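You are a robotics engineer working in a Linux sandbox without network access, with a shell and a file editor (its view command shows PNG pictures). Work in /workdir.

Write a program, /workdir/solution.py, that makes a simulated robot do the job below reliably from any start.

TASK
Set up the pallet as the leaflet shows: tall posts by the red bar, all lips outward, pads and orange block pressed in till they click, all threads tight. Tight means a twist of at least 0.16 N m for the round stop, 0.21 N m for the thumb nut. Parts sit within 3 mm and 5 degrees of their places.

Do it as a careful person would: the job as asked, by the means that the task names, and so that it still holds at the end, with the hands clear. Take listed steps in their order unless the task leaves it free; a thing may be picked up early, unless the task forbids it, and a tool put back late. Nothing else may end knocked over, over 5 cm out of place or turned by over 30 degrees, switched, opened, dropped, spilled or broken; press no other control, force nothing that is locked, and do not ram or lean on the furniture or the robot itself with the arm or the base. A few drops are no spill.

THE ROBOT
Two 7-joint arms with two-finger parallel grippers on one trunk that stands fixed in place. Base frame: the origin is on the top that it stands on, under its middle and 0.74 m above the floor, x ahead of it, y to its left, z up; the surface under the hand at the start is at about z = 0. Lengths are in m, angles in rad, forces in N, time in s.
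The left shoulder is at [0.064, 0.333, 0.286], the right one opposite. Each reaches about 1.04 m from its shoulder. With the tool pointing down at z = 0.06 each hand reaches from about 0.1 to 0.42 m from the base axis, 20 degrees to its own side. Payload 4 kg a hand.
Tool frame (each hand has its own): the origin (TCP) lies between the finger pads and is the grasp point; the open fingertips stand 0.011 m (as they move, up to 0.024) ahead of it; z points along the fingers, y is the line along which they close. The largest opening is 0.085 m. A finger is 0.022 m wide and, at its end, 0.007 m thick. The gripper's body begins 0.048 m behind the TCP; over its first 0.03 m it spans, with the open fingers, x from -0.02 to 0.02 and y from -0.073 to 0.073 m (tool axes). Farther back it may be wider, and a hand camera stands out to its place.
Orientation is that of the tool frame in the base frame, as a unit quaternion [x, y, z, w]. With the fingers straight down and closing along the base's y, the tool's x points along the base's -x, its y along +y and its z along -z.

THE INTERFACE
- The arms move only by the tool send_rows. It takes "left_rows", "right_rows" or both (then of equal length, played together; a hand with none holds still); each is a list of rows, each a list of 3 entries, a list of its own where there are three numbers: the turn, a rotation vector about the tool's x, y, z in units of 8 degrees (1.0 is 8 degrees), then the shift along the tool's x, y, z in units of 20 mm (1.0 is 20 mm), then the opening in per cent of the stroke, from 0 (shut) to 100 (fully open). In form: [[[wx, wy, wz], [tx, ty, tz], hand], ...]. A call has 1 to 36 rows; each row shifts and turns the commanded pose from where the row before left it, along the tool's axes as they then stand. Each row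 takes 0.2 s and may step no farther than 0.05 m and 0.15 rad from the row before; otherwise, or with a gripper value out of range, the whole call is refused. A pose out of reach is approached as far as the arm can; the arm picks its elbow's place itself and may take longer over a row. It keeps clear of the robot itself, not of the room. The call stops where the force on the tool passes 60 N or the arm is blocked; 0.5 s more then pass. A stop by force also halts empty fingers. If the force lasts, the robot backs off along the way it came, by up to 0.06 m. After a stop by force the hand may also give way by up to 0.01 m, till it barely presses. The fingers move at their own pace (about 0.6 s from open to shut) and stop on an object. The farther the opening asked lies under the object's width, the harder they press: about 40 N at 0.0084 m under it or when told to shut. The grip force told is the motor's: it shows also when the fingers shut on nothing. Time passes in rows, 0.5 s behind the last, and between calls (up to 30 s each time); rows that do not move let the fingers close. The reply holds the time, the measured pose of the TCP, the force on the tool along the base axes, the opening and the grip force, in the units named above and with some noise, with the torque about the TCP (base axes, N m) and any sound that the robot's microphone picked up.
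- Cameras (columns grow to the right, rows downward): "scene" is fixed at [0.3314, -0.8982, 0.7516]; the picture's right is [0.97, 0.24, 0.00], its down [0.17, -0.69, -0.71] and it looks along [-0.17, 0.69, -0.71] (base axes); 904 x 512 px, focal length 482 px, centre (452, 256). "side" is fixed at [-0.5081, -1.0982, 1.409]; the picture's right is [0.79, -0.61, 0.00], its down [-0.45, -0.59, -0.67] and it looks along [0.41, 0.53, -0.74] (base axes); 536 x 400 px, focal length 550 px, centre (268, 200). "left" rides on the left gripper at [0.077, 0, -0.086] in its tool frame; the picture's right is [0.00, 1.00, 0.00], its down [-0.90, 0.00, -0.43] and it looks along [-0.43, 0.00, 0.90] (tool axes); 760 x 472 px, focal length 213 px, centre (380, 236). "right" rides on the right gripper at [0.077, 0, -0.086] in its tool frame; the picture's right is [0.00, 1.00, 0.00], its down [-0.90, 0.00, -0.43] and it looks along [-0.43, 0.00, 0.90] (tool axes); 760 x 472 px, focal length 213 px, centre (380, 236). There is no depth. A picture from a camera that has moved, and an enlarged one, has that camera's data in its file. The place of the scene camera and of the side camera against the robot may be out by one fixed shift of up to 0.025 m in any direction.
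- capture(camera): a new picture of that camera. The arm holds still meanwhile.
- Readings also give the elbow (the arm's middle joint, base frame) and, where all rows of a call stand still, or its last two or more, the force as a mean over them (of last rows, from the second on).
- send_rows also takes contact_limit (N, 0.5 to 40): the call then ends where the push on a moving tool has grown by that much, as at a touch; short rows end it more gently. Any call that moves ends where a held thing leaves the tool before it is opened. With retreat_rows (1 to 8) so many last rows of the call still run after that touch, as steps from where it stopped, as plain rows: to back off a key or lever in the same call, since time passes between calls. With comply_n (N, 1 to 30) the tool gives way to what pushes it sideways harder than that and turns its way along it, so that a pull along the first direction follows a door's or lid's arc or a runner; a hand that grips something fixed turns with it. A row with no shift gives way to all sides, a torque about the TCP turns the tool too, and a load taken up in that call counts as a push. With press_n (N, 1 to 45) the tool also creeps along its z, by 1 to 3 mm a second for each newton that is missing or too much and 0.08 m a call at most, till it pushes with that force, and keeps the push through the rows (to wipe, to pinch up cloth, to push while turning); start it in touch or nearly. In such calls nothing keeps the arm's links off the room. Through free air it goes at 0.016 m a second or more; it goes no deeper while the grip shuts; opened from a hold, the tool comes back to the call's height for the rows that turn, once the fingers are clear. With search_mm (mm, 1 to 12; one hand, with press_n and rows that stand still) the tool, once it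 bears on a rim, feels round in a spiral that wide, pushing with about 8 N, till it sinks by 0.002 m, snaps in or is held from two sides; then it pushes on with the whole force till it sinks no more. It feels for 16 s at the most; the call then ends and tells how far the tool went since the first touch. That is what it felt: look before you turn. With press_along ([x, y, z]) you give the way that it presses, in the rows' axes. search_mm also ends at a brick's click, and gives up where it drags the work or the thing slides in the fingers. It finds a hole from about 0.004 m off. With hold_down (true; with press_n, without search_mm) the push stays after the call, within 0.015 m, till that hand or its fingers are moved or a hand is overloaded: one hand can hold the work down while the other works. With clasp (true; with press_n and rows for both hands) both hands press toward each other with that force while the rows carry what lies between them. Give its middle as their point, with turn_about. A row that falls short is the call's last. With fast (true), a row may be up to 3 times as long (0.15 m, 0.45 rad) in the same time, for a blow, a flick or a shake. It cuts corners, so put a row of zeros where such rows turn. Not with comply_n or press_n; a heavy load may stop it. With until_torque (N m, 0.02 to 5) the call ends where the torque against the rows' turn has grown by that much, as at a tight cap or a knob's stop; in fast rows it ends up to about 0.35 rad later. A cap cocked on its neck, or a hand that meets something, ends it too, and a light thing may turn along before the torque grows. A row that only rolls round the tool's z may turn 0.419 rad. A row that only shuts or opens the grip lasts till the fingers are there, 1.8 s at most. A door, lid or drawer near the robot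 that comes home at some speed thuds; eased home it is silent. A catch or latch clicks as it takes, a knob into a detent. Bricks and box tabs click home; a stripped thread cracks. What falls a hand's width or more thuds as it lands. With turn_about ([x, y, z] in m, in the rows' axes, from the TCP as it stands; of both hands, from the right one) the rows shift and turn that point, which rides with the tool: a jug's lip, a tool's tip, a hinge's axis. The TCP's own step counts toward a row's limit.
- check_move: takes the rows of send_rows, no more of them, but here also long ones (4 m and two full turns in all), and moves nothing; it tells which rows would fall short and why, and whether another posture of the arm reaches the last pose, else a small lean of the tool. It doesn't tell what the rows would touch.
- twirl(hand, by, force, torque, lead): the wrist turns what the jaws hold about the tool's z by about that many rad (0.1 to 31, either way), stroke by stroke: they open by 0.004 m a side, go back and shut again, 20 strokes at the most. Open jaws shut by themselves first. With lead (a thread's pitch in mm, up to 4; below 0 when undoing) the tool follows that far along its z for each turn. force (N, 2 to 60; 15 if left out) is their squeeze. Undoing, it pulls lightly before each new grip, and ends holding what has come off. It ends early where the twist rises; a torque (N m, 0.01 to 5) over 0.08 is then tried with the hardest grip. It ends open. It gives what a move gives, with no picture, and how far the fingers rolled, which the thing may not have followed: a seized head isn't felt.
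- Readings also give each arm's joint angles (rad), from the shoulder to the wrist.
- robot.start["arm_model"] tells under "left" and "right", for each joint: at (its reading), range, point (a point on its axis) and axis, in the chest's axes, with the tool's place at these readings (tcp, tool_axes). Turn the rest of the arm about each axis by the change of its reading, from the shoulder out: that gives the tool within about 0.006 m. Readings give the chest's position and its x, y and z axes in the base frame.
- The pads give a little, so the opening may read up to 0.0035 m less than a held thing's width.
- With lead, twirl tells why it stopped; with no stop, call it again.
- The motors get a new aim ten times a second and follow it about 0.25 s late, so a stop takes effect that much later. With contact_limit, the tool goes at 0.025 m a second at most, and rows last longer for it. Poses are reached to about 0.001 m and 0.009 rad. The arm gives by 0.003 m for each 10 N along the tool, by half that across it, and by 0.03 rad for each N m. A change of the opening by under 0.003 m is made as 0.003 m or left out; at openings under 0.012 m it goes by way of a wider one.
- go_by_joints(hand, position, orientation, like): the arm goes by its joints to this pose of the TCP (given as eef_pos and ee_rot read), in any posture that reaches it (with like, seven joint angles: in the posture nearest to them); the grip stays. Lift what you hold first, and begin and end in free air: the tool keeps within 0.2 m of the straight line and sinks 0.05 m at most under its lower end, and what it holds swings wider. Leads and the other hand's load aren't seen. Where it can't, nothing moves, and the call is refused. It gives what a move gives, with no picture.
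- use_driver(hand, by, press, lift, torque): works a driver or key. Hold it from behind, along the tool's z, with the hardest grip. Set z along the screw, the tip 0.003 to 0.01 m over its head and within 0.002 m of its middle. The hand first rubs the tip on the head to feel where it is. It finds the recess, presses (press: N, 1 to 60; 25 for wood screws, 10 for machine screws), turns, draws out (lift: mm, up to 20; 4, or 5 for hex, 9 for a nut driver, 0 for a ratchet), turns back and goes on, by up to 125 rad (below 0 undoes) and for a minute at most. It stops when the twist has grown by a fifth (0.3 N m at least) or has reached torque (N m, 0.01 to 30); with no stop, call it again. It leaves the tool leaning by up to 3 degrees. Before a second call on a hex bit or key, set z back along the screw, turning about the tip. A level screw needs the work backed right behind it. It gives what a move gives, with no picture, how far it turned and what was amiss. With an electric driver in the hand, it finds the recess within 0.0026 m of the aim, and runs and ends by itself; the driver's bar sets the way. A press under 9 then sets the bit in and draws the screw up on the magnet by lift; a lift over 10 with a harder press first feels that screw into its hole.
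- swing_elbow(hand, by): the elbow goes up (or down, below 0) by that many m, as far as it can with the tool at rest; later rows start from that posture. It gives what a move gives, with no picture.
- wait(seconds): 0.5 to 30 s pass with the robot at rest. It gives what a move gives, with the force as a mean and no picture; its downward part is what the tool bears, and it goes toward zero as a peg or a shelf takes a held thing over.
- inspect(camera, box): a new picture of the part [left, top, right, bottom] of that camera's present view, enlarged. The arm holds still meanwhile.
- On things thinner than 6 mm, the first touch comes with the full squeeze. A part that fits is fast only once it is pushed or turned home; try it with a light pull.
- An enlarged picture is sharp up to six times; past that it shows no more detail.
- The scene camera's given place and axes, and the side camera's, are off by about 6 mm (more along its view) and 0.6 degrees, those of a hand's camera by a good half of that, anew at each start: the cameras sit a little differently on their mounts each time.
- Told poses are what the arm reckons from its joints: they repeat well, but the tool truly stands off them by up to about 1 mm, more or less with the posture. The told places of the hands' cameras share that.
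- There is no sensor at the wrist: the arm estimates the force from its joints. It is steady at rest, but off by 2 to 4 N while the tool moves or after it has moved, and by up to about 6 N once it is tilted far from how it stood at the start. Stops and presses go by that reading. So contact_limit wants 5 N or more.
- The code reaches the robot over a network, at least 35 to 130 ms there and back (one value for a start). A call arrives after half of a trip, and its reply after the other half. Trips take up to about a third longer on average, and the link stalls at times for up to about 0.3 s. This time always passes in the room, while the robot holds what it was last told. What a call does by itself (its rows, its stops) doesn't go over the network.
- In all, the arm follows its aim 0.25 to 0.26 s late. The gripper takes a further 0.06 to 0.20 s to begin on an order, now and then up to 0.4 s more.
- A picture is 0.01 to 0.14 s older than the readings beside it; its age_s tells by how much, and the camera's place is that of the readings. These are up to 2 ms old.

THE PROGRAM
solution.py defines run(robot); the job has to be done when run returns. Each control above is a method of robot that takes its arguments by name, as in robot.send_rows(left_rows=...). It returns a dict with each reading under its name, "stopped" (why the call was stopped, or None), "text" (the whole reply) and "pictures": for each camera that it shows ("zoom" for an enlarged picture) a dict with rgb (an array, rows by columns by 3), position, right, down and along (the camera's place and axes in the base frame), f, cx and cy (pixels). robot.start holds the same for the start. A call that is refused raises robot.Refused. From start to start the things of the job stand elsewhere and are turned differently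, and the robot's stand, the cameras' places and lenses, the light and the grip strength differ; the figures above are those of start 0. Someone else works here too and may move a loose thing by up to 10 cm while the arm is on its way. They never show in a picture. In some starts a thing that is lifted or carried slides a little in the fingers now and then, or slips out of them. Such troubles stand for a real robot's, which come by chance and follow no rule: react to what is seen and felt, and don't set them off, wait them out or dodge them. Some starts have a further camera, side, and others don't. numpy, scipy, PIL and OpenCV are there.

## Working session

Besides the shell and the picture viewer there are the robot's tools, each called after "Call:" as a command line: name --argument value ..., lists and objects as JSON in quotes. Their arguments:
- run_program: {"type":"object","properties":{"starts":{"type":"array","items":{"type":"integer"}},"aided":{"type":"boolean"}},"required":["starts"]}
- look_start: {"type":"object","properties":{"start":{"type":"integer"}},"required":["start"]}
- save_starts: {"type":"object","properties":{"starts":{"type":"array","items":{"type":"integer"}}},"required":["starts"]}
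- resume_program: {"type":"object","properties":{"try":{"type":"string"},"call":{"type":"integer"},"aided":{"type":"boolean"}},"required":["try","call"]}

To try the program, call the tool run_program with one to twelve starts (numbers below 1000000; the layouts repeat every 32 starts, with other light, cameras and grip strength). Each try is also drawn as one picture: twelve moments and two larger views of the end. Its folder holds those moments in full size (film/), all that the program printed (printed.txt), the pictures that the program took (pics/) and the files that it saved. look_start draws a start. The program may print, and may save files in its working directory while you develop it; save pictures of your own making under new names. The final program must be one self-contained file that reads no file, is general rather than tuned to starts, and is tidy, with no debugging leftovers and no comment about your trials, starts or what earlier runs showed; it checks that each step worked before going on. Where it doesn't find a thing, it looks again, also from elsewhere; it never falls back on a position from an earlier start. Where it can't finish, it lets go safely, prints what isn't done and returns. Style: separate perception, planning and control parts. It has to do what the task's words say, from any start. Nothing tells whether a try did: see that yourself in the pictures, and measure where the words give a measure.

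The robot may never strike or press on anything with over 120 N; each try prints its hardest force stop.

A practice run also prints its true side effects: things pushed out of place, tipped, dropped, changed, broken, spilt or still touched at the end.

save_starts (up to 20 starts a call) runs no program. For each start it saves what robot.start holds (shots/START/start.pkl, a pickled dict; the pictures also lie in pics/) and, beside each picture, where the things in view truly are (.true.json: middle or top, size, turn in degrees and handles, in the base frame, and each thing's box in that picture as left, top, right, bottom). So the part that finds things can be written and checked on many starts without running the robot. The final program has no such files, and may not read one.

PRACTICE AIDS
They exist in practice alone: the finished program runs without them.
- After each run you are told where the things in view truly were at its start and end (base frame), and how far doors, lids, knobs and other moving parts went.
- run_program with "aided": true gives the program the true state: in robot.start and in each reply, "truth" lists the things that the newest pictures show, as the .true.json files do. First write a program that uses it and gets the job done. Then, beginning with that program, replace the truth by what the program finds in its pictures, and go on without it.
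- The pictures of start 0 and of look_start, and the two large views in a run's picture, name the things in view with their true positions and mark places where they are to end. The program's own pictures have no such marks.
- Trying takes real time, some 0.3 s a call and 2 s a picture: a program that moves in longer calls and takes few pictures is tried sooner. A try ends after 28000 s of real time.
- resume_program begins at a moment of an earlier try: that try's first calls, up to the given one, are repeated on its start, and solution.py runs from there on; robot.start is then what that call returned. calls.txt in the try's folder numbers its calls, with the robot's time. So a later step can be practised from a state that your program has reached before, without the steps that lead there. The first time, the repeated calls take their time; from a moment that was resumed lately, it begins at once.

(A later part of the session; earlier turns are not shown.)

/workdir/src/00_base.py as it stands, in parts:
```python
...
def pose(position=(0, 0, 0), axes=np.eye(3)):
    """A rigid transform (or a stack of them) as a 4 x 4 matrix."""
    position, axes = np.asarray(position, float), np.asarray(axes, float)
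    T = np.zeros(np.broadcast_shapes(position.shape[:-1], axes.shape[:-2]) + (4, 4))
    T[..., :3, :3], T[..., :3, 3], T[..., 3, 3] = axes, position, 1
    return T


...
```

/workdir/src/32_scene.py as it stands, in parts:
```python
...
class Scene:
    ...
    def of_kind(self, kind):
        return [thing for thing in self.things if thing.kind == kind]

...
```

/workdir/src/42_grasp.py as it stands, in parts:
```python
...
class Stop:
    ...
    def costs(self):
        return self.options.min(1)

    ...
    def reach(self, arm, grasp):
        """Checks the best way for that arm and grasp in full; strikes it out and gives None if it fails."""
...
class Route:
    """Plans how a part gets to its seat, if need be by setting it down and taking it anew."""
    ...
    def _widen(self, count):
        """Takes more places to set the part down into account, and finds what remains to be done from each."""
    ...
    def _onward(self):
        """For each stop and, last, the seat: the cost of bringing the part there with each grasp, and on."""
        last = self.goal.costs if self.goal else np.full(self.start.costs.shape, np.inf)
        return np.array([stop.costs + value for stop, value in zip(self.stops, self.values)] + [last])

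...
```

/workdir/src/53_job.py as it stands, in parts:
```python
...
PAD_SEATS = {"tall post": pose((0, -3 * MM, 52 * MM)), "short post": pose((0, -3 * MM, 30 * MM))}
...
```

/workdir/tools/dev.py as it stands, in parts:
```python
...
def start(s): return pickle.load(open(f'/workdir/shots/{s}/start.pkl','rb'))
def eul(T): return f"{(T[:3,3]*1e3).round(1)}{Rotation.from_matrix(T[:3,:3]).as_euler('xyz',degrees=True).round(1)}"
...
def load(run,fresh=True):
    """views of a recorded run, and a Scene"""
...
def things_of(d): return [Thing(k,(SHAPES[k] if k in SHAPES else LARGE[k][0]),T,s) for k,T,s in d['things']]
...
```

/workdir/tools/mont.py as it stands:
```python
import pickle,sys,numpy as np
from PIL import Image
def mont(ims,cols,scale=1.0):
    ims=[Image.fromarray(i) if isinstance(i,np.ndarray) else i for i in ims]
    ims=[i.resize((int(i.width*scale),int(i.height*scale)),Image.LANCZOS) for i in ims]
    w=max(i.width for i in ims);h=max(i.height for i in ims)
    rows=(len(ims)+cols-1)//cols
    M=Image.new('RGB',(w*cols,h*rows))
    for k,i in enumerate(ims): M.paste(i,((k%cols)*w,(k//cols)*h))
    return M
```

```bash
cd /workdir && export PYTHONPATH=$PYTHONPATH:tools OMP_NUM_THREADS=1 && python3 tools/lg.py '015_start17' -a | awk '/===== pad/{f=1} f' | grep -v 'locate\|press 7' | tail -60; cat > /tmp/p1.py <<'EOF'
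from dev import *
for run in ('022_start34',):
    views,sc,d=load(run,False); sc.things=things_of(d); sc.bench=d['bench']; sc.unexplored=0; sc.doubt=0.01
    print(run)
    pads=sc.of_kind('pad'); loose=[p for p in pads if p.pose[2,3]<0.04]
    posts=[p for k in PAD_SEATS for p in sc.of_kind(k) if min(np.linalg.norm((p.pose@PAD_SEATS[k]-q.pose)[:3,3]) for q in pads)>0.005]
    r=Route(sc,loose[0],posts[0].pose@PAD_SEATS[posts[0].kind])
    r._widen(3)
    totals = r._onward() + r.start.costs + r.grasps.costs
    for i in np.argsort(totals.ravel())[:12]:
        k,a,g=np.unravel_index(i,totals.shape)
        print(totals[k,a,g].round(1),k,a,eul(r.grasps.poses[g]),eul(r.stops[k].pose),r.stops[k].falls[:,g].min(), r.start.reach(a,g) is not None, r.stops[k].reach(a,g) is not None)
    for g in range(0,len(r.grasps.costs),2): print(eul(r.grasps.poses[g]),r.grasps.costs[g].round(2))
EOF
python3 /tmp/p1.py
```

```text
2672 on seat pad 0.89 190 [-0.2 0. 0. -0.8 -0.8 1047.1]
2672 ===== pad
2672 plan right [292.2 -720.7 9.][-135. -90. 0.] cost 22.0 grasp [0. -15.8 -13.9][-0. 60. 90.] 1.3 pick 3.4
2691 confirm pad 0.82 192 [0.9 0.1 -0.1 -2.7 0.6 0.4]
2694 descent None [0. -0.8 0. 2.5 7. 2.9] [-2.5 1.5 4.5]
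2698 gripped pad 17.0 [-1.9 3.48 3.44]
2701 firm 0.81 0.1 slid 0.79 [0.3 0. -1.]
2701 in hand 0.81 193 [-0.1 0.2 -0. -0.1 2.1 -0.5] 17.0
2714 firm 0.67 0.3 slid 0.64 [-0. 0.1 -0.6]
2714 in hand 0.67 194 [-0.3 0.4 -0. -0.1 5.2 -0.9] 17.0
2718 put [0.1 -0.2 -0.4 -2. 1.9 0.4] [-2.1 2.4 1.4]
2723 confirm pad 0.91 196 [0.9 -0.6 -2. 0.8 4.8 -0.]
2723 plan right [292.9 -720. 8.][0. 0. 90.] cost 11.4 grasp [0. -19. 20.7][180. 45. -90.] 2.5 pick 1.1
2737 confirm pad 0.83 198 [0.3 -0.2 -0.8 13.4 -5. 0.]
2741 descent None [0.1 0. 0.3 -4.2 3.3 2.8] [-1.7 -1.5 -0.4]
2744 gripped pad 16.6 [-2.98 -1.9 -0.53]
2748 firm 0.49 0.1 slid 0.67 [-0.8 -0.4 -6.]
2748 in hand 0.67 199 [-3.6 0.2 4.8 -4.7 -33.3 4.9] 16.6
2748 refused it found no way there; nothing moved
2748 refused it found no way there; nothing moved
2748 refused it found no way there; nothing moved
2748 TROUBLE pad no way for the right arm
2771 firm 0.61 0.8 slid 0.77 [0.6 -0.1 -6.7]
2771 in hand 0.77 200 [-4.5 0. 5.1 -2.5 8.3 2.] 16.6
2774 firm 0.77 0.2 slid 0.82 [0.6 -0.1 -3.5]
2774 in hand 0.77 201 [-0.2 0.1 -0. -0.7 3.6 1.8] 16.6
2777 put [0.3 -0. -0.2 0.2 -0.7 -1.1] [-1.8 1.5 2.8]
2783 confirm pad 0.35 203 [0.3 -0.1 2.2 10. 10.9 0.2]
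2783 TROUBLE pad the pad is not where it was
2805 large? leaflet 17 30
2805 large? deck 0 0
2805 large? pad board 303 349
2805 large? post holder 0 0
2805 spots [('blue', [243, -740, 11])]
2818 found pad 0.87 [246.6 -740. 9.][-90. -3. 91.5] [206, 207, 208]
2818 plan right [252.9 -740.2 8.][0. 0. 90.] cost 11.4 grasp [0. -19. 20.7][180. -45. 90.] 2.5 pick 1.1
2830 confirm pad 0.91 210 [-0. -0.1 -3.1 2.3 3.9 -0.]
2830 TROUBLE pad the pad has shifted
2830 plan right [252.9 -740.2 8.][0. 0. 90.] cost 11.4 grasp [0. -19. 20.7][180. 45. -90.] 2.5 pick 1.1
2844 confirm pad 0.85 212 [0.4 0. 2.4 13.5 2.8 0.1]
2848 descent None [-0.3 0.1 -0.7 -4.3 2.8 1.9] [-2.7 1. 3.8]
2852 gripped pad 17.0 [-1. 2.21 2.28]
2855 firm 0.5 0.4 slid 0.74 [0.7 0.2 -8.5]
2855 in hand 0.74 213 [-5.4 0.2 6.6 -3.7 9.6 3.8] 17.0
2866 firm 0.63 0.1 slid 0.7 [-0.1 0.3 -0.1]
2866 in hand 0.63 214 [-0.1 -0.3 -0. -0.7 10. 2.7] 17.0
2870 put [-0. -0.4 0.3 0.7 1.5 -3.1] [-2.4 -0.3 0.9]
2876 confirm pad 0.85 216 [-0.5 -7.6 -0.3 10.7 0.4 1.]
2876 plan right direct cost 1.7 grasp [0. 4. 27.4][180. 0. -90.] 0.3 pick 0.0
2885 confirm pad 0.93 218 [0.4 -0.6 -0. -0.9 -1.2 1.6]
2889 descent None [-0.8 -0.3 -0.5 2.1 -1.1 -3.5] [-1.3 2.9 2.]
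2892 gripped pad 17.0 [-1.29 2.2 0.7]
2896 firm 0.82 0.4 slid 0.85 [0.1 0.4 0.3]
2896 in hand 0.82 219 [-0.4 -0.3 -0. -0.2 1.3 -0.] 17.0
2907 firm 0.81 0.8 slid 0.83 [-0.2 -0. -1.3]
2907 in hand 0.81 220 [0.8 0.2 0.1 0.1 -2.7 0.1] 17.0
2910 in hand 0.88 222 [0.1 0. 0. 0.1 -0.7 -0.] 18.1
2920 press 20 {} off [0.5 0.1 0.1] [-3.78 0.99 19.63] snap None
2925 on seat pad 0.89 223 [-0.1 -0. 0.1 0.2 -0.4 -1832.3]
2931 end
022_start34
22.6 21 0 [  0.  -15.8 -13.9][-0. 60. 90.] [415.2  58.4   9. ][ 90. -90.   0.] 0.0 False True
23.1 10 0 [  0.  -15.8 -13.9][-0. 60. 90.] [  95.6 -121.6    9. ][  0. -90.   0.] 0.0 False True
23.9 8 0 [  0.  -15.8 -13.9][-0. 60. 90.] [ 96.1 117.7   9. ][-45. -90.   0.] 0.0 False True
23.9 11 0 [  0.  -15.8 -13.9][-0. 60. 90.] [  95.3 -120.9    9. ][ 45. -90.   0.] 0.0 False True
24.2 25 0 [  0.  -15.8 -13.9][-0. 60. 90.] [415.2  56.4   9. ][-90. -90.   0.] 0.0 False True
24.4 15 0 [  0.  -15.8 -13.9][-0. 60. 90.] [  93.9 -122.3    9. ][-135.  -90.    0.] 0.0 False False
24.5 14 0 [  0.  -15.8 -13.9][-0. 60. 90.] [  93.6 -121.6    9. ][180. -90.   0.] 0.0 False True
24.7 21 1 [  0.  -15.8 -13.9][-0. 60. 90.] [415.2  58.4   9. ][ 90. -90.   0.] 0.0 False True
25.6 10 1 [  0.  -15.8 -13.9][-0. 60. 90.] [  95.6 -121.6    9. ][  0. -90.   0.] 0.0 False True
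26.0 8 1 [  0.  -15.8 -13.9][-0. 60. 90.] [ 96.1 117.7   9. ][-45. -90.   0.] 0.0 False True
26.1 11 1 [  0.  -15.8 -13.9][-0. 60. 90.] [  95.3 -120.9    9. ][ 45. -90.   0.] 0.0 False True
26.3 4 1 [  0.  -15.8 -13.9][-0. 60. 90.] [ 94.6 119.1   9. ][135. -90.   0.] 0.0 False True
[ 0.   0.  27.4][180.   0.  90.] 0.35
[ 0.   0.  26.4][180.   0.  90.] 0.16
[ 0.   0.  22.4][180.   0.  90.] 0.0
[ 0.   0.  21.4][180.   0.  90.] 0.0
[ 0.   4.  27.4][180.   0.  90.] 0.35
[ 0.   4.  26.4][180.   0.  90.] 0.16
[ 0.   4.  22.4][180.   0.  90.] 0.0
[ 0.   4.  21.4][180.   0.  90.] 0.0
[ 0.  -4.  27.4][180.   0.  90.] 0.35
[ 0.  -4.  26.4][180.   0.  90.] 0.16
[ 0.  -4.  22.4][180.   0.  90.] 0.0
[ 0.  -4.  21.4][180.   0.  90.] 0.0
[ 0.  -5.7 25.7][180. -15.  90.] 0.16
[ 0.  -4.6 21.8][180. -15.  90.] 0.0
[ 0.  -4.4 20.8][180. -15.  90.] 0.0
[ 0.  -2.3 24.5][180. -15.  90.] 0.03
[ 0.  -1.4 28.9][180. -15.  90.] 0.83
[  0.  -15.1  18.7][180. -30.  90.] 0.56
[  0.  -15.8  21.8][180. -30.  90.] 0.98
[  0.  -11.2  19.9][180. -30.  90.] 0.0
[  0.  -11.3  22.1][180. -30.  90.] 0.07
[  0.  -12.   25.2][180. -30.  90.] 1.06
[  0.  -11.   23.5][180. -30.  90.] 0.18
[  0.  -10.   21.7][180. -30.  90.] 0.02
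[ 0.  -8.5 19.1][180. -30.  90.] 0.0
[ 0.  -4.8 24.7][180. -30.  90.] 0.02
[ 0.  -5.  29.2][180. -30.  90.] 1.06
[  0. -19.  15.][180. -45.  90.] 0.9
[  0.  -19.   16.5][180. -45.  90.] 0.91
[  0.  -19.   20.7][180. -45.  90.] 2.48
[  0.  -14.8  19.3][180. -45.  90.] 0.05
[  0.  -14.1  18.6][180. -45.  90.] 0.01
[  0.  -12.7  17.2][180. -45.  90.] 0.0
[  0.  -14.1  20. ][180. -45.  90.] 0.05
[  0.  -12.7  20. ][180. -45.  90.] 0.01
[  0.  -14.8  23.5][180. -45.  90.] 1.51
[ 0.  -9.1 23.5][180. -45.  90.] 0.02
[ 0.  -9.1 27.8][180. -45.  90.] 1.12
[  0.  -20.1  11.5][180. -60.  90.] 0.51
[  0.  -20.   13.7][180. -60.  90.] 0.59
[  0.  -17.2  14.5][180. -60.  90.] 0.01
[  0.  -16.4  14. ][180. -60.  90.] 0.0
[  0.  -20.2  17.3][180. -60.  90.] 2.29
[  0.  -15.7  17.1][180. -60.  90.] 0.01
[  0.  -14.9  16.6][180. -60.  90.] 0.0
[  0.  -16.5  19.8][180. -60.  90.] 0.59
[  0.  -12.9  20. ][180. -60.  90.] 0.04
[  0.  -16.2  24.2][180. -60.  90.] 2.29
[  0.  -14.   24.1][180. -60.  90.] 0.82
[  0.  -19.7   7.7][180. -75.  90.] 0.28
[  0.  -18.3   9.4][180. -75.  90.] 0.01
[  0.  -17.3   9.1][180. -75.  90.] 0.0
[  0.  -17.9   4.5][-90. -90.   0.] 0.02
[  0.  -16.9   4.5][-90. -90.   0.] 0.0
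[  0.  -17.9   8.5][-90. -90.   0.] 0.02
[  0.  -16.9   8.5][-90. -90.   0.] 0.0
[  0.  -17.9   0.5][-90. -90.   0.] 0.02
[  0.  -16.9   0.5][-90. -90.   0.] 0.0
[  0.  -18.3  -0.4][  0. -75. -90.] 0.01
[  0.  -17.3  -0.1][  0. -75. -90.] 0.0
[  0.  -19.7   1.3][  0. -75. -90.] 0.28
[  0.  -13.6 -13.7][  0. -60. -90.] 0.35
[  0.  -15.8 -13.9][  0. -60. -90.] 1.3
[  0.  -13.9  -9.3][  0. -60. -90.] 0.0
[  0.  -16.1  -9.4][  0. -60. -90.] 0.17
[  0.  -17.2  -5.5][  0. -60. -90.] 0.01
[  0.  -16.4  -5. ][  0. -60. -90.] 0.0
[  0.  -20.1  -2.5][  0. -60. -90.] 0.51
[  0.   -9.1 -17.4][  0. -45. -90.] 0.51
[  0.  -10.5 -13.1][  0. -45. -90.] 0.01
[  0.  -14.8 -13.1][  0. -45. -90.] 0.78
[  0.  -14.8 -10.3][  0. -45. -90.] 0.05
[  0.  -14.1  -9.6][  0. -45. -90.] 0.01
[  0.  -12.7  -8.2][  0. -45. -90.] 0.0
[  0. -19.  -6.][  0. -45. -90.] 0.9
[  0.   -4.  -18.5][  0. -30. -90.] 0.45
[  0.   -7.4 -14.2][  0. -30. -90.] 0.02
[  0.  -11.  -14.5][  0. -30. -90.] 0.18
[  0.   -8.5 -10.1][  0. -30. -90.] 0.0
[  0.  -11.2 -10.9][  0. -30. -90.] 0.0
[  0.  -15.4 -14.2][  0. -30. -90.] 1.06
[  0.  -15.1  -9.7][  0. -30. -90.] 0.56
[  0.   -3.  -18.4][  0. -15. -90.] 0.38
[  0.   -3.9 -14. ][  0. -15. -90.] 0.01
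[  0.   -5.7 -16.7][  0. -15. -90.] 0.16
[  0.   -4.4 -11.8][  0. -15. -90.] 0.0
[  0.   -0.  -17.4][  0.   0. -90.] 0.16
[  0.   -0.  -16.4][  0.   0. -90.] 0.09
[  0.   -0.  -12.4][  0.   0. -90.] 0.0
[  0.   -4.  -17.4][  0.   0. -90.] 0.16
[  0.   -4.  -16.4][  0.   0. -90.] 0.09
[  0.   -4.  -12.4][  0.   0. -90.] 0.0
[  0.    4.  -17.4][  0.   0. -90.] 0.16
[  0.    4.  -16.4][  0.   0. -90.] 0.09
[  0.    4.  -12.4][  0.   0. -90.] 0.0<sys>:0: UserWarning: Gimbal lock detected. Setting third angle to zero since it is not possible to uniquely determine all angles.
```

```bash
cd /workdir && cat src/31_locate.py; sed -n 120,244p src/30_view.py; cat src/20_kin.py | sed -n 1,89p
```

```text
class Patch:
    """A small picture, aimed straight at a place, of how well each pixel speaks for a colour."""

    def __init__(self, view, image, shape, place, play, cells=14):
        self.eye, self.cell = view.eye, shape.radius / cells
        self.axes = frame(place - view.eye, view.pose[:3, 1])
        self.range = np.linalg.norm(place - view.eye)
        self.half, self.margin = cells + 3, int(play / self.cell) + 2
        steps = (np.arange(2 * (2 * (self.half + self.margin) + 1)) / 2 - self.half - self.margin - 0.25) * self.cell
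        points = place + steps[None, :, None] * self.axes[:, 0] + steps[:, None, None] * self.axes[:, 1]
        evidence = 2 * view.sample(image, view.project(points)[0]) - 1
        evidence[~view.sees(points.reshape(-1, 3)).reshape(evidence.shape)] = 0
        self.evidence = cv2.resize(evidence, None, fx=0.5, fy=0.5, interpolation=cv2.INTER_AREA)

    def flat(self, points):
        local = (points - self.eye) @ self.axes
        return local[..., :2] / local[..., 2:] * self.range / self.cell

    def scores(self, hulls, shifts):
        """The evidence within the outline of the hulls, for each of the shifts of flat()."""
        stencil = np.zeros((2 * self.half + 1,) * 2, np.uint8)
        for hull in hulls:
            outline = cv2.convexHull(np.round((self.flat(hull) + self.half) * 16).astype(np.int32))
            cv2.fillConvexPoly(stencil, outline, 1, shift=4)
        sums = cv2.matchTemplate(self.evidence, stencil.astype(np.float32), cv2.TM_CCORR)
        cell = np.clip(np.round(shifts).astype(int) + self.margin, 0, 2 * self.margin)
        return sums[cell[:, 1], cell[:, 0]] * self.cell ** 2


def likely_poses(shape, shown, place, orientations, play, floor, count):
    """The poses near a place and over a floor, in the given orientations, whose outlines take in most of the colour."""
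    patches = [Patch(view, image, shape, place, 1.6 * play) for view, image in shown]
    steps = np.linspace(-play, play, 2 * min(int(play / patches[0].cell), 7) + 1)
    places = place + np.stack(np.meshgrid(steps, steps, steps), -1).reshape(-1, 3)
    shifts = [patch.flat(places) for patch in patches]
    hulls = [corners - shape.middle for corners in shape.solids.grown(-0.4 * patches[0].cell).corners()]
    found = []
    for R in orientations:
        turned = [hull @ R.T + place for hull in hulls]
        total = sum(patch.scores(turned, shift) for patch, shift in zip(patches, shifts))
        lowest = min(((shape.corners - shape.middle) @ R[2]).min(), (hulls[0] @ R[2]).min() - floor)
        total[places[:, 2] + lowest < -2.5 * MM] = -1
        best = total.argmax()
        found.append((total[best], pose(places[best] - R @ shape.middle, R)))
    poses = []
    for _, T in sorted(found, key=lambda item: -item[0]):
        if all(shape.difference(T, other)[1] > 0.45 for other in poses):
            poses.append(T)
        if len(poses) == count:
            break
    return poses
    weights: np.ndarray
    stretch: np.ndarray
    outline: np.ndarray

    def misfit(self, T):
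        """How far each point is off across its edge (m), and how a twist in the camera's frame moves it."""
        local = apply(inverse(self.view.pose) @ T, self.points)
        flat = local[:, :2] / local[:, 2:]
        off = (((self.pixels - self.view.centre) / self.view.f - flat) * self.normals).sum(1) * local[:, 2]
        slope = np.column_stack([self.normals, -(self.normals * flat).sum(1)])
        return off, np.column_stack([slope, np.cross(local, slope)])


def find_edges(shape, T, view, reach, others=Solids()):
    """Looks up to reach (m) to both sides of each visible edge point for that edge in the picture."""
    eye = apply(inverse(T), view.eye[None])[0]
    facing = np.einsum("nkj,nj->nk", shape.faces, unit(eye - shape.points))
    outline = facing[:, 0] * facing[:, 1] < 0
    is_rim = shape.sorts == RIM
    inner = (shape.sorts == CREASE) & (facing.min(1) > 0.12) & (reach < 2.1 * MM)
    use = np.flatnonzero(outline | inner | is_rim & (facing[:, 0] > 0.25))
    use = use[~shape.solids.grown(-0.5 * MM).hide(shape.points[use], eye)]
    points = apply(T, shape.points[use])
    seen = view.sees(points) & ~others.hide(points, view.eye)
    use, points = use[seen], points[seen]
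    if not len(use):
        return Edges(view, points, *np.zeros((2, 0, 2)), *np.zeros((2, 0)), np.zeros(0, bool))
    pixels, depth = view.project(points)
    along = unit(view.project(points + 1e-4 * shape.tangents[use] @ T[:3, :3].T)[0] - pixels)
    normals = along[:, ::-1] * [1, -1]
    outward = view.project(points + 1e-4 * shape.outward[use] @ T[:3, :3].T)[0] - pixels
    normals *= np.where((normals * outward).sum(1) < 0, -1, 1)[:, None]

    span = max(reach * view.f / np.median(depth), 2.5)
    step = max(span / 12, 0.7)
    offsets = np.arange(-int(span / step) - 2, int(span / step) + 3) * step
    lines = pixels[:, None] + offsets[:, None] * normals[:, None]
    image = view.blurred(1 if step < 1.6 else 2)
    profile = sum(view.sample(image, lines + k * max(step, 1.5) * along[:, None]) for k in (-1, 0, 1)) / 3
    change = profile[:, 2:] - profile[:, :-2]
    slope = np.linalg.norm(change, axis=2)
    contrast = slope[:, 1:-1] / (profile[:, 2:-2].mean(2) + 25) / min(step, 1.5)
    peak = (slope[:, 1:-1] >= slope[:, :-2]) & (slope[:, 1:-1] > slope[:, 2:])
    own, beyond = (view.shade(shape.colour, lines[:, 2:-2] + k * max(2.2, step) * normals[:, None]) for k in (-1, 1))
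    likely = np.where(outline[use, None], (0.05 + 0.95 * own) * (1 - 0.65 * beyond), 0.5 * own * beyond)
    likely = np.where(is_rim[use, None], (0.05 + 0.95 * own) * (change[:, 1:-1].sum(2) < 0), likely)
    worth = peak * likely * ramp(contrast, 0.02, 0.06) * (0.5 + np.minimum(contrast, 0.5))
    best = (worth * np.exp(-(offsets[2:-2] / span) ** 2)).argmax(1)
    rows = np.arange(len(use))
    left, top, right = (slope[rows, best + k] for k in range(3))
    offset = offsets[best + 2] + step * np.clip(0.5 * (right - left) / (2 * top - left - right + 1e-6), -0.5, 0.5)
    return Edges(view, shape.points[use], pixels + offset[:, None] * normals, normals, worth[rows, best],
                 shape.stretch[use], outline[use] | is_rim[use])


def twist_map(T):
    """Carries a twist (shift, turn) from the frame T into the frame that T is given in."""
    M = np.zeros((6, 6))
    M[:3, :3] = M[3:, 3:] = T[:3, :3]
    M[:3, 3:] = np.cross(T[:3, 3], T[:3, :3], axis=0)
    return M


def twisted(T, twist):
    return T @ pose(twist[:3], rot(twist[3:]))


def twist_between(A, B):
    D = inverse(A) @ B
    return np.concatenate([D[:3, 3], Rotation.from_matrix(D[:3, :3]).as_rotvec()])


def robust(off, scale):
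    return np.maximum(1 - (off / scale) ** 2, 0) ** 2


FREE = (0.02, 0.02, 0.02, 0.5, 0.5, 0.5)
LEVEL = (0.02, 0.02, 1e-6, 1e-6, 1e-6, 0.5)
MOUNT_SLACK = (0.004, 0.004, 0.006, 0.006, 0.006, 0.006)
EDGE_NOISE = 0.7 * MM


def fit(shape, T, views, reaches, slack=FREE, axes=np.eye(3), others=Solids(), doubt=0.6 * MM, mount=None):
    """Moves a shape from T onto its edges in the views; gives its pose and how well it then agrees with them.

    slack is how freely it moves, along and about the axes; doubt is how far each view may be off by itself.
    If the views' common mount is given, it is corrected as well.
    """
    start = pivot = pose(apply(T, shape.middle[None])[0], axes)
    hold = inverse(start) @ T
    sights = [pose(axes=frame(axes.T @ (start[:3, 3] - view.eye), axes.T @ view.pose[:3, 1])) for view in views]
    nudges = np.zeros((len(views), 6))
    spread = np.array([1, 1, 3.5] + [0.4 / shape.radius] * 3) * doubt

    def seen_by(k):
        return twisted(pivot @ sights[k], nudges[k]) @ inverse(sights[k]) @ hold

    for reach in np.array(reaches) * MM:
        found = [find_edges(shape, seen_by(k), view, reach, others) for k, view in enumerate(views)]
        stiffness = np.concatenate([slack, MOUNT_SLACK] + [spread * min(1, 3 * doubt / reach) ** 3] * len(views)) ** -2.0
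        for scale in (1.6, 1.1):
            moved = [twist_between(start, pivot), twist_between(np.eye(4), mount.error if mount else np.eye(4)), *nudges]
            H, g = np.diag(stiffness), -stiffness * np.concatenate(moved)
            for k, edges in enumerate(found):
                off, by_camera = edges.misfit(seen_by(k))
                by_shape = by_camera @ twist_map(inverse(edges.view.pose) @ pivot)
                J = np.hstack([by_shape, -by_camera * bool(mount), by_shape @ twist_map(sights[k])])
                weight = edges.weights * edges.stretch * robust(off, scale * reach) / EDGE_NOISE ** 2
                which = np.r_[:12, 6 * k + 12:6 * k + 18]
                H[np.ix_(which, which)] += J.T @ (J * weight[:, None])
                g[which] += J.T @ (weight * off)
            step = np.linalg.solve(H, g).reshape(-1, 6)
            pivot, nudges = twisted(pivot, step[0]), nudges + step[2:]
            if mount:
                mount.error = twisted(mount.error, step[1])
    shown, total = np.sum([agreement(shape, seen_by(k), view, others, doubt) for k, view in enumerate(views)], 0)
    return pivot @ hold, shown / (total + 5) - 0.003 * ((nudges / spread) ** 2).sum(1).mean()


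def agreement(shape, T, view, others, finest):
    """How many of a shape's edge points a view shows where they should be, and how many it ought to."""
    grain = max(finest, 0.5 * MM, 1.2 * np.linalg.norm(T[:3, 3] - view.eye) / view.f)
    edges = find_edges(shape, T, view, min(1.5 * grain, max(2 * MM, 2 * finest)), others)
    weight = edges.stretch * np.where(edges.outline, 1, 0.4)
    return (weight * ramp(edges.weights, 0.02, 0.15) * robust(edges.misfit(T)[0], 2 * grain)).sum(), weight.sum()


# =============================================================================
# The robot's body
# =============================================================================

class Kinematics:
    """Forward and inverse kinematics of one arm, on stacks of postures."""

    def __init__(self, model, chest):
        self.limits = np.array(model["range"])
        points, axes = np.array(model["point"]) + chest, unit(model["axis"])
        self._set(points, axes, pose(np.array(model["tcp"]) + chest, self._square(model["tool_axes"])))
        links = self.links(-np.array([model["at"]]))[0]
        self._set(np.einsum("kij,kj->ki", links[:, :3, :3], points) + links[:, :3, 3],
                  np.einsum("kij,kj->ki", links[:, :3, :3], axes), links[6] @ self.tool)
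        self.shoulder = np.array([*self.points[0, :2], self.points[1, 2]])
        self.upper = self.points[3, 2] - self.points[1, 2]
        self.fore = self.points[5, 2] - self.points[3, 2]
        self.hand = self.tool[2, 3] - self.points[5, 2]

    @staticmethod
    def _square(tool_axes):
        return frame(tool_axes[2], tool_axes[1])

    def _set(self, points, axes, tool):
        self.points, self.axes, self.tool = points, axes, tool
        self.cross = np.cross(axes[:, None], -np.eye(3))

    def links(self, q):
        """How each of the seven links is moved from the upright zero posture."""
        s, c = np.sin(q)[..., None, None], np.cos(q)[..., None, None]
        R = np.eye(3) + s * self.cross + (1 - c) * (self.cross @ self.cross)
        T = pose(self.points - (R @ self.points[..., None])[..., 0], R)
        for k in range(1, 7):
            T[:, k] = T[:, k - 1] @ T[:, k]
        return T

    def forward(self, q):
        return self.links(q)[:, 6] @ self.tool

    def joints(self, q):
        """The places of the joints and the pose of the tool."""
        T = self.links(q)
        return (T[..., :3, :3] @ self.points[..., None])[..., 0] + T[..., :3, 3], T[:, 6] @ self.tool

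    def follow(self, q, target, rounds=5):
        """The postures nearest to q that put the tool at target, and which of them do."""
        q = q.copy()
        for k in range(rounds + 1):
            T = self.links(q)
            tool = T[:, 6] @ self.tool
            error = np.concatenate([target[:, :3, 3] - tool[:, :3, 3],
                                    0.5 * np.cross(tool[:, :3, :3], target[:, :3, :3], axis=1).sum(2)], 1)
            if k == rounds:
                break
            axes = (T[..., :3, :3] @ self.axes[..., None])[..., 0]
            points = (T[..., :3, :3] @ self.points[..., None])[..., 0] + T[..., :3, 3]
            J = np.concatenate([np.cross(axes, tool[:, None, :3, 3] - points), axes], 2)
            step = (J @ np.linalg.solve(np.swapaxes(J, 1, 2) @ J + 1e-5 * np.eye(6), error[..., None]))[..., 0]
            q += step / np.maximum(1, np.abs(step).max(1, keepdims=True) / 0.4)
        return q, (self.play(q) > 0.04) & (np.abs(error).max(1) < 5e-4) & (angle_between(tool, target) < 0.1)

    def play(self, q):
        """How far the postures keep from the joints' ends, and from a straight elbow."""
        return np.minimum(np.minimum(q - self.limits[:, 0], self.limits[:, 1] - q).min(1), q[:, 3] - 0.15)

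    def guess(self, target, swivel):
        """Postures for tool poses, good to a centimetre; swivel swings the elbow away from its highest place."""
        wrist = target[:, :3, 3] - self.hand * target[:, :3, 2] - self.shoulder
        span = np.linalg.norm(wrist, axis=1, keepdims=True)
        line = wrist / span
        along = (self.upper ** 2 - self.fore ** 2 + span ** 2) / (2 * span)
        side = unit(np.cross(Z, line))
        out = np.cos(swivel) * np.cross(line, side) + np.sin(swivel) * side
        elbow = along * line + np.sqrt(np.maximum(self.upper ** 2 - along ** 2, 1e-4)) * out
        q = np.zeros((len(target), 7))
        back = np.tile(np.eye(3), (len(target), 1, 1))
        for k, way in ((0, unit(elbow)), (2, unit(wrist - elbow)), (4, target[:, :3, 2])):
            way = (back @ way[..., None])[..., 0]
            lean = np.cross(self.axes[k + 1], Z)
            q[:, k] = np.arctan2(np.cross(lean, way) @ self.axes[k], way @ lean)
            q[:, k + 1] = np.arccos(np.clip(way[:, 2], -1, 1))
            back = rot(-q[:, k + 1, None] * self.axes[k + 1]) @ rot(-q[:, k, None] * self.axes[k]) @ back
        roll = (back @ target[:, :3, :1])[..., 0]
        q[:, 6] = np.arctan2(np.cross(self.tool[:3, 0], roll) @ self.axes[6], roll @ self.tool[:3, 0])
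        leans_back = np.abs(q[:, 2]) > np.pi / 2
        q[leans_back, :3] = (q[leans_back, :3] * (1, -1, 1) + (0, np.pi, 0)) % (2 * np.pi) - np.pi
        return q
```

```bash
cd /workdir && sed -n 150,231p src/33_find.py
```

```text
def recognise(spot, kinds, scene):
    """Which of those kinds of part lies at a spot, and how."""
    shown = [(view, unexplained(view, spot.colour, scene)) for view in spot.views[:4]]
    others, found, rng = scene.screens(), [], np.random.default_rng(0)
    floor = DECK_TOP * (scene.deck.solids.distance(ring(0.015, 0.02, 8, spot.place[:2])).max() < 0)

    def fitted(kind, T, reaches):
        thing = Thing(kind, SHAPES[kind], *fit(SHAPES[kind], T, spot.views[:4], reaches, others=others))
        depth = -min(thing.corners[:, 2].min(), others.distance(thing.solids[:1].skin(0.01)).min() - MM)
        return replace(thing, score=thing.score - 0.3 * ramp(depth, 3 * MM, 8 * MM))

    for count, jitter in ((8, 0), (24, 3 * MM)):
        for kind in kinds:
            shape = SHAPES[kind]
            play, reaches = min(0.006 + 0.35 * shape.radius, 0.022), np.array([4, 3, 1.8, 1.1]) * min(shape.radius / 0.02, 1.2)
            starts = likely_poses(shape, shown, spot.place, all_ways_up(shape), play, floor, count)
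            starts += [shifted(T, rng.normal(0, jitter, 3)) for T in starts[:8] * 2 if jitter]
            best = max((fitted(kind, T, reaches) for T in starts), key=by_score)
            body = shape.solids.poses[0, :3, 3]
            flips = [best.pose @ pose(body - R @ body, R) for R in rot(np.pi * np.array([0 * X, X, Y, Z]))]
            tried = [fitted(kind, T, (2.5, 1.5, 1, 0.7)) for T in flips]
            log("   flips", kind, [round(float(t.score), 2) for t in tried])
            found += tried
        if max(found, key=by_score).score > SURE:
            break
    return at_rest(max(found, key=by_score), spot.views, scene)


def gone(thing, view, scene):
    """Whether a view shows that a thing is no longer where it was."""
    points = thing.solids.grown(-2.5 * MM).skin(max(thing.shape.radius / 6, 3 * MM))
    seen = view.sees(points) & ~(scene.screens(thing).grown(3 * MM) + view.screens.grown(4 * MM)).hide(points, view.eye)
    if seen.mean() < 0.4 or np.linalg.norm(thing.middle - view.eye) > 0.45:
        return False
    return view.shade(thing.shape.colour, view.project(points[seen])[0]).mean() < 0.35


def moved_large(thing, views, scene):
    """Whether the views show that a large thing is no longer where it was."""
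    shown, total = np.sum([agreement(thing.shape, thing.pose, view, scene.screens(thing), 2.5 * MM) for view in views], 0)
    log("large?", thing.kind, round(shown), round(total))
    return total > 60 and shown < 0.3 * total


# How far things may be from where they are thought to be, along and about the axes.
RESTING = (3 * MM, 3 * MM, 0.4 * MM, 0.02, 0.02, 0.1)
STANDING = (3 * MM, 3 * MM, 0.7 * MM, 0.003, 0.003, 0.02)
MOUNTED = (0.6 * MM, 0.6 * MM, 0.15 * MM, 0.003, 0.003, 0.01)
HELD = (0.7 * MM, MM, 0.25 * MM, 0.015, 0.025, 0.03)
SLID = (0.5 * MM, MM, 4 * MM, 0.02, 0.08, 0.03)


def track(thing, view, scene, slack, axes=np.eye(3), reach=4, start=None):
    """Fits a thing to one close view, from where it is thought to be or from the given start."""
    reaches = [step for step in (12, 8, 6, 4, 3, 2, 1.2, 0.8, 0.6) if step <= reach]
    return fit(thing.shape, thing.pose if start is None else start, [view], reaches, slack, axes,
               scene.screens(thing).grown(0.8 * MM), 0.15 * MM)


def in_hand(thing, tool, view, scene):
    """The pose of a held part: near to where it was in the fingers, unless it has slid down or swung."""
    firm, score = track(thing, view, scene, HELD, tool[:3, :3], 2)
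    aside = abs((apply(firm, thing.shape.middle[None])[0] - thing.middle) @ tool[:3, 0])
    if score > 0.82 and aside < 1.2 * MM:
        return firm, score
    axes = frame(tool[:3, 1], Z)[:, [0, 2, 1]] * (-1, 1, 1)
    swings = [tool @ turn(Y, angle) @ inverse(tool) for angle in ((0,) if score > 0.6 else (0, 0.25, -0.25))]
    slid = max((track(thing, view, scene, SLID, axes, 3, shifted(swing @ thing.pose, -drop * MM * Z))
                for swing in swings for drop in (2, 6, 11)), key=lambda found: found[1])
    log("  firm", round(score, 2), round(aside * 1e3, 1), "slid", round(slid[1], 2), ((slid[0] - thing.pose)[:3, 3] * 1e3).round(1))
    sank = (slid[0] - thing.pose)[2, 3] < 0 or score < 0.6
    return slid if sank and slid[1] > score + (0.08 if aside < 1.2 * MM else -0.02) else (firm, score)


def on_seat(thing, seat, view, scene):
    """The pose of a part that stands on or over its seat."""
    kind = KINDS[thing.kind]
    slack = (0.25 * MM, 0.25 * MM, 4 * MM, 0.01, 0.01, 0.3 if kind.pitch else 0.02)
    seat = thing.shape.twin_near(seat, thing.pose)
    starts = [shifted(seat @ turn(Z, angle), height * MM * Z) for height in range(0, kind.sunk + 4, 3)
              for angle in ((0, np.pi / 8) if thing.shape.folds == 8 else (0,))]
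    return max((track(thing, view, scene, slack, reach=2, start=T) for T in starts), key=lambda found: found[1])
```

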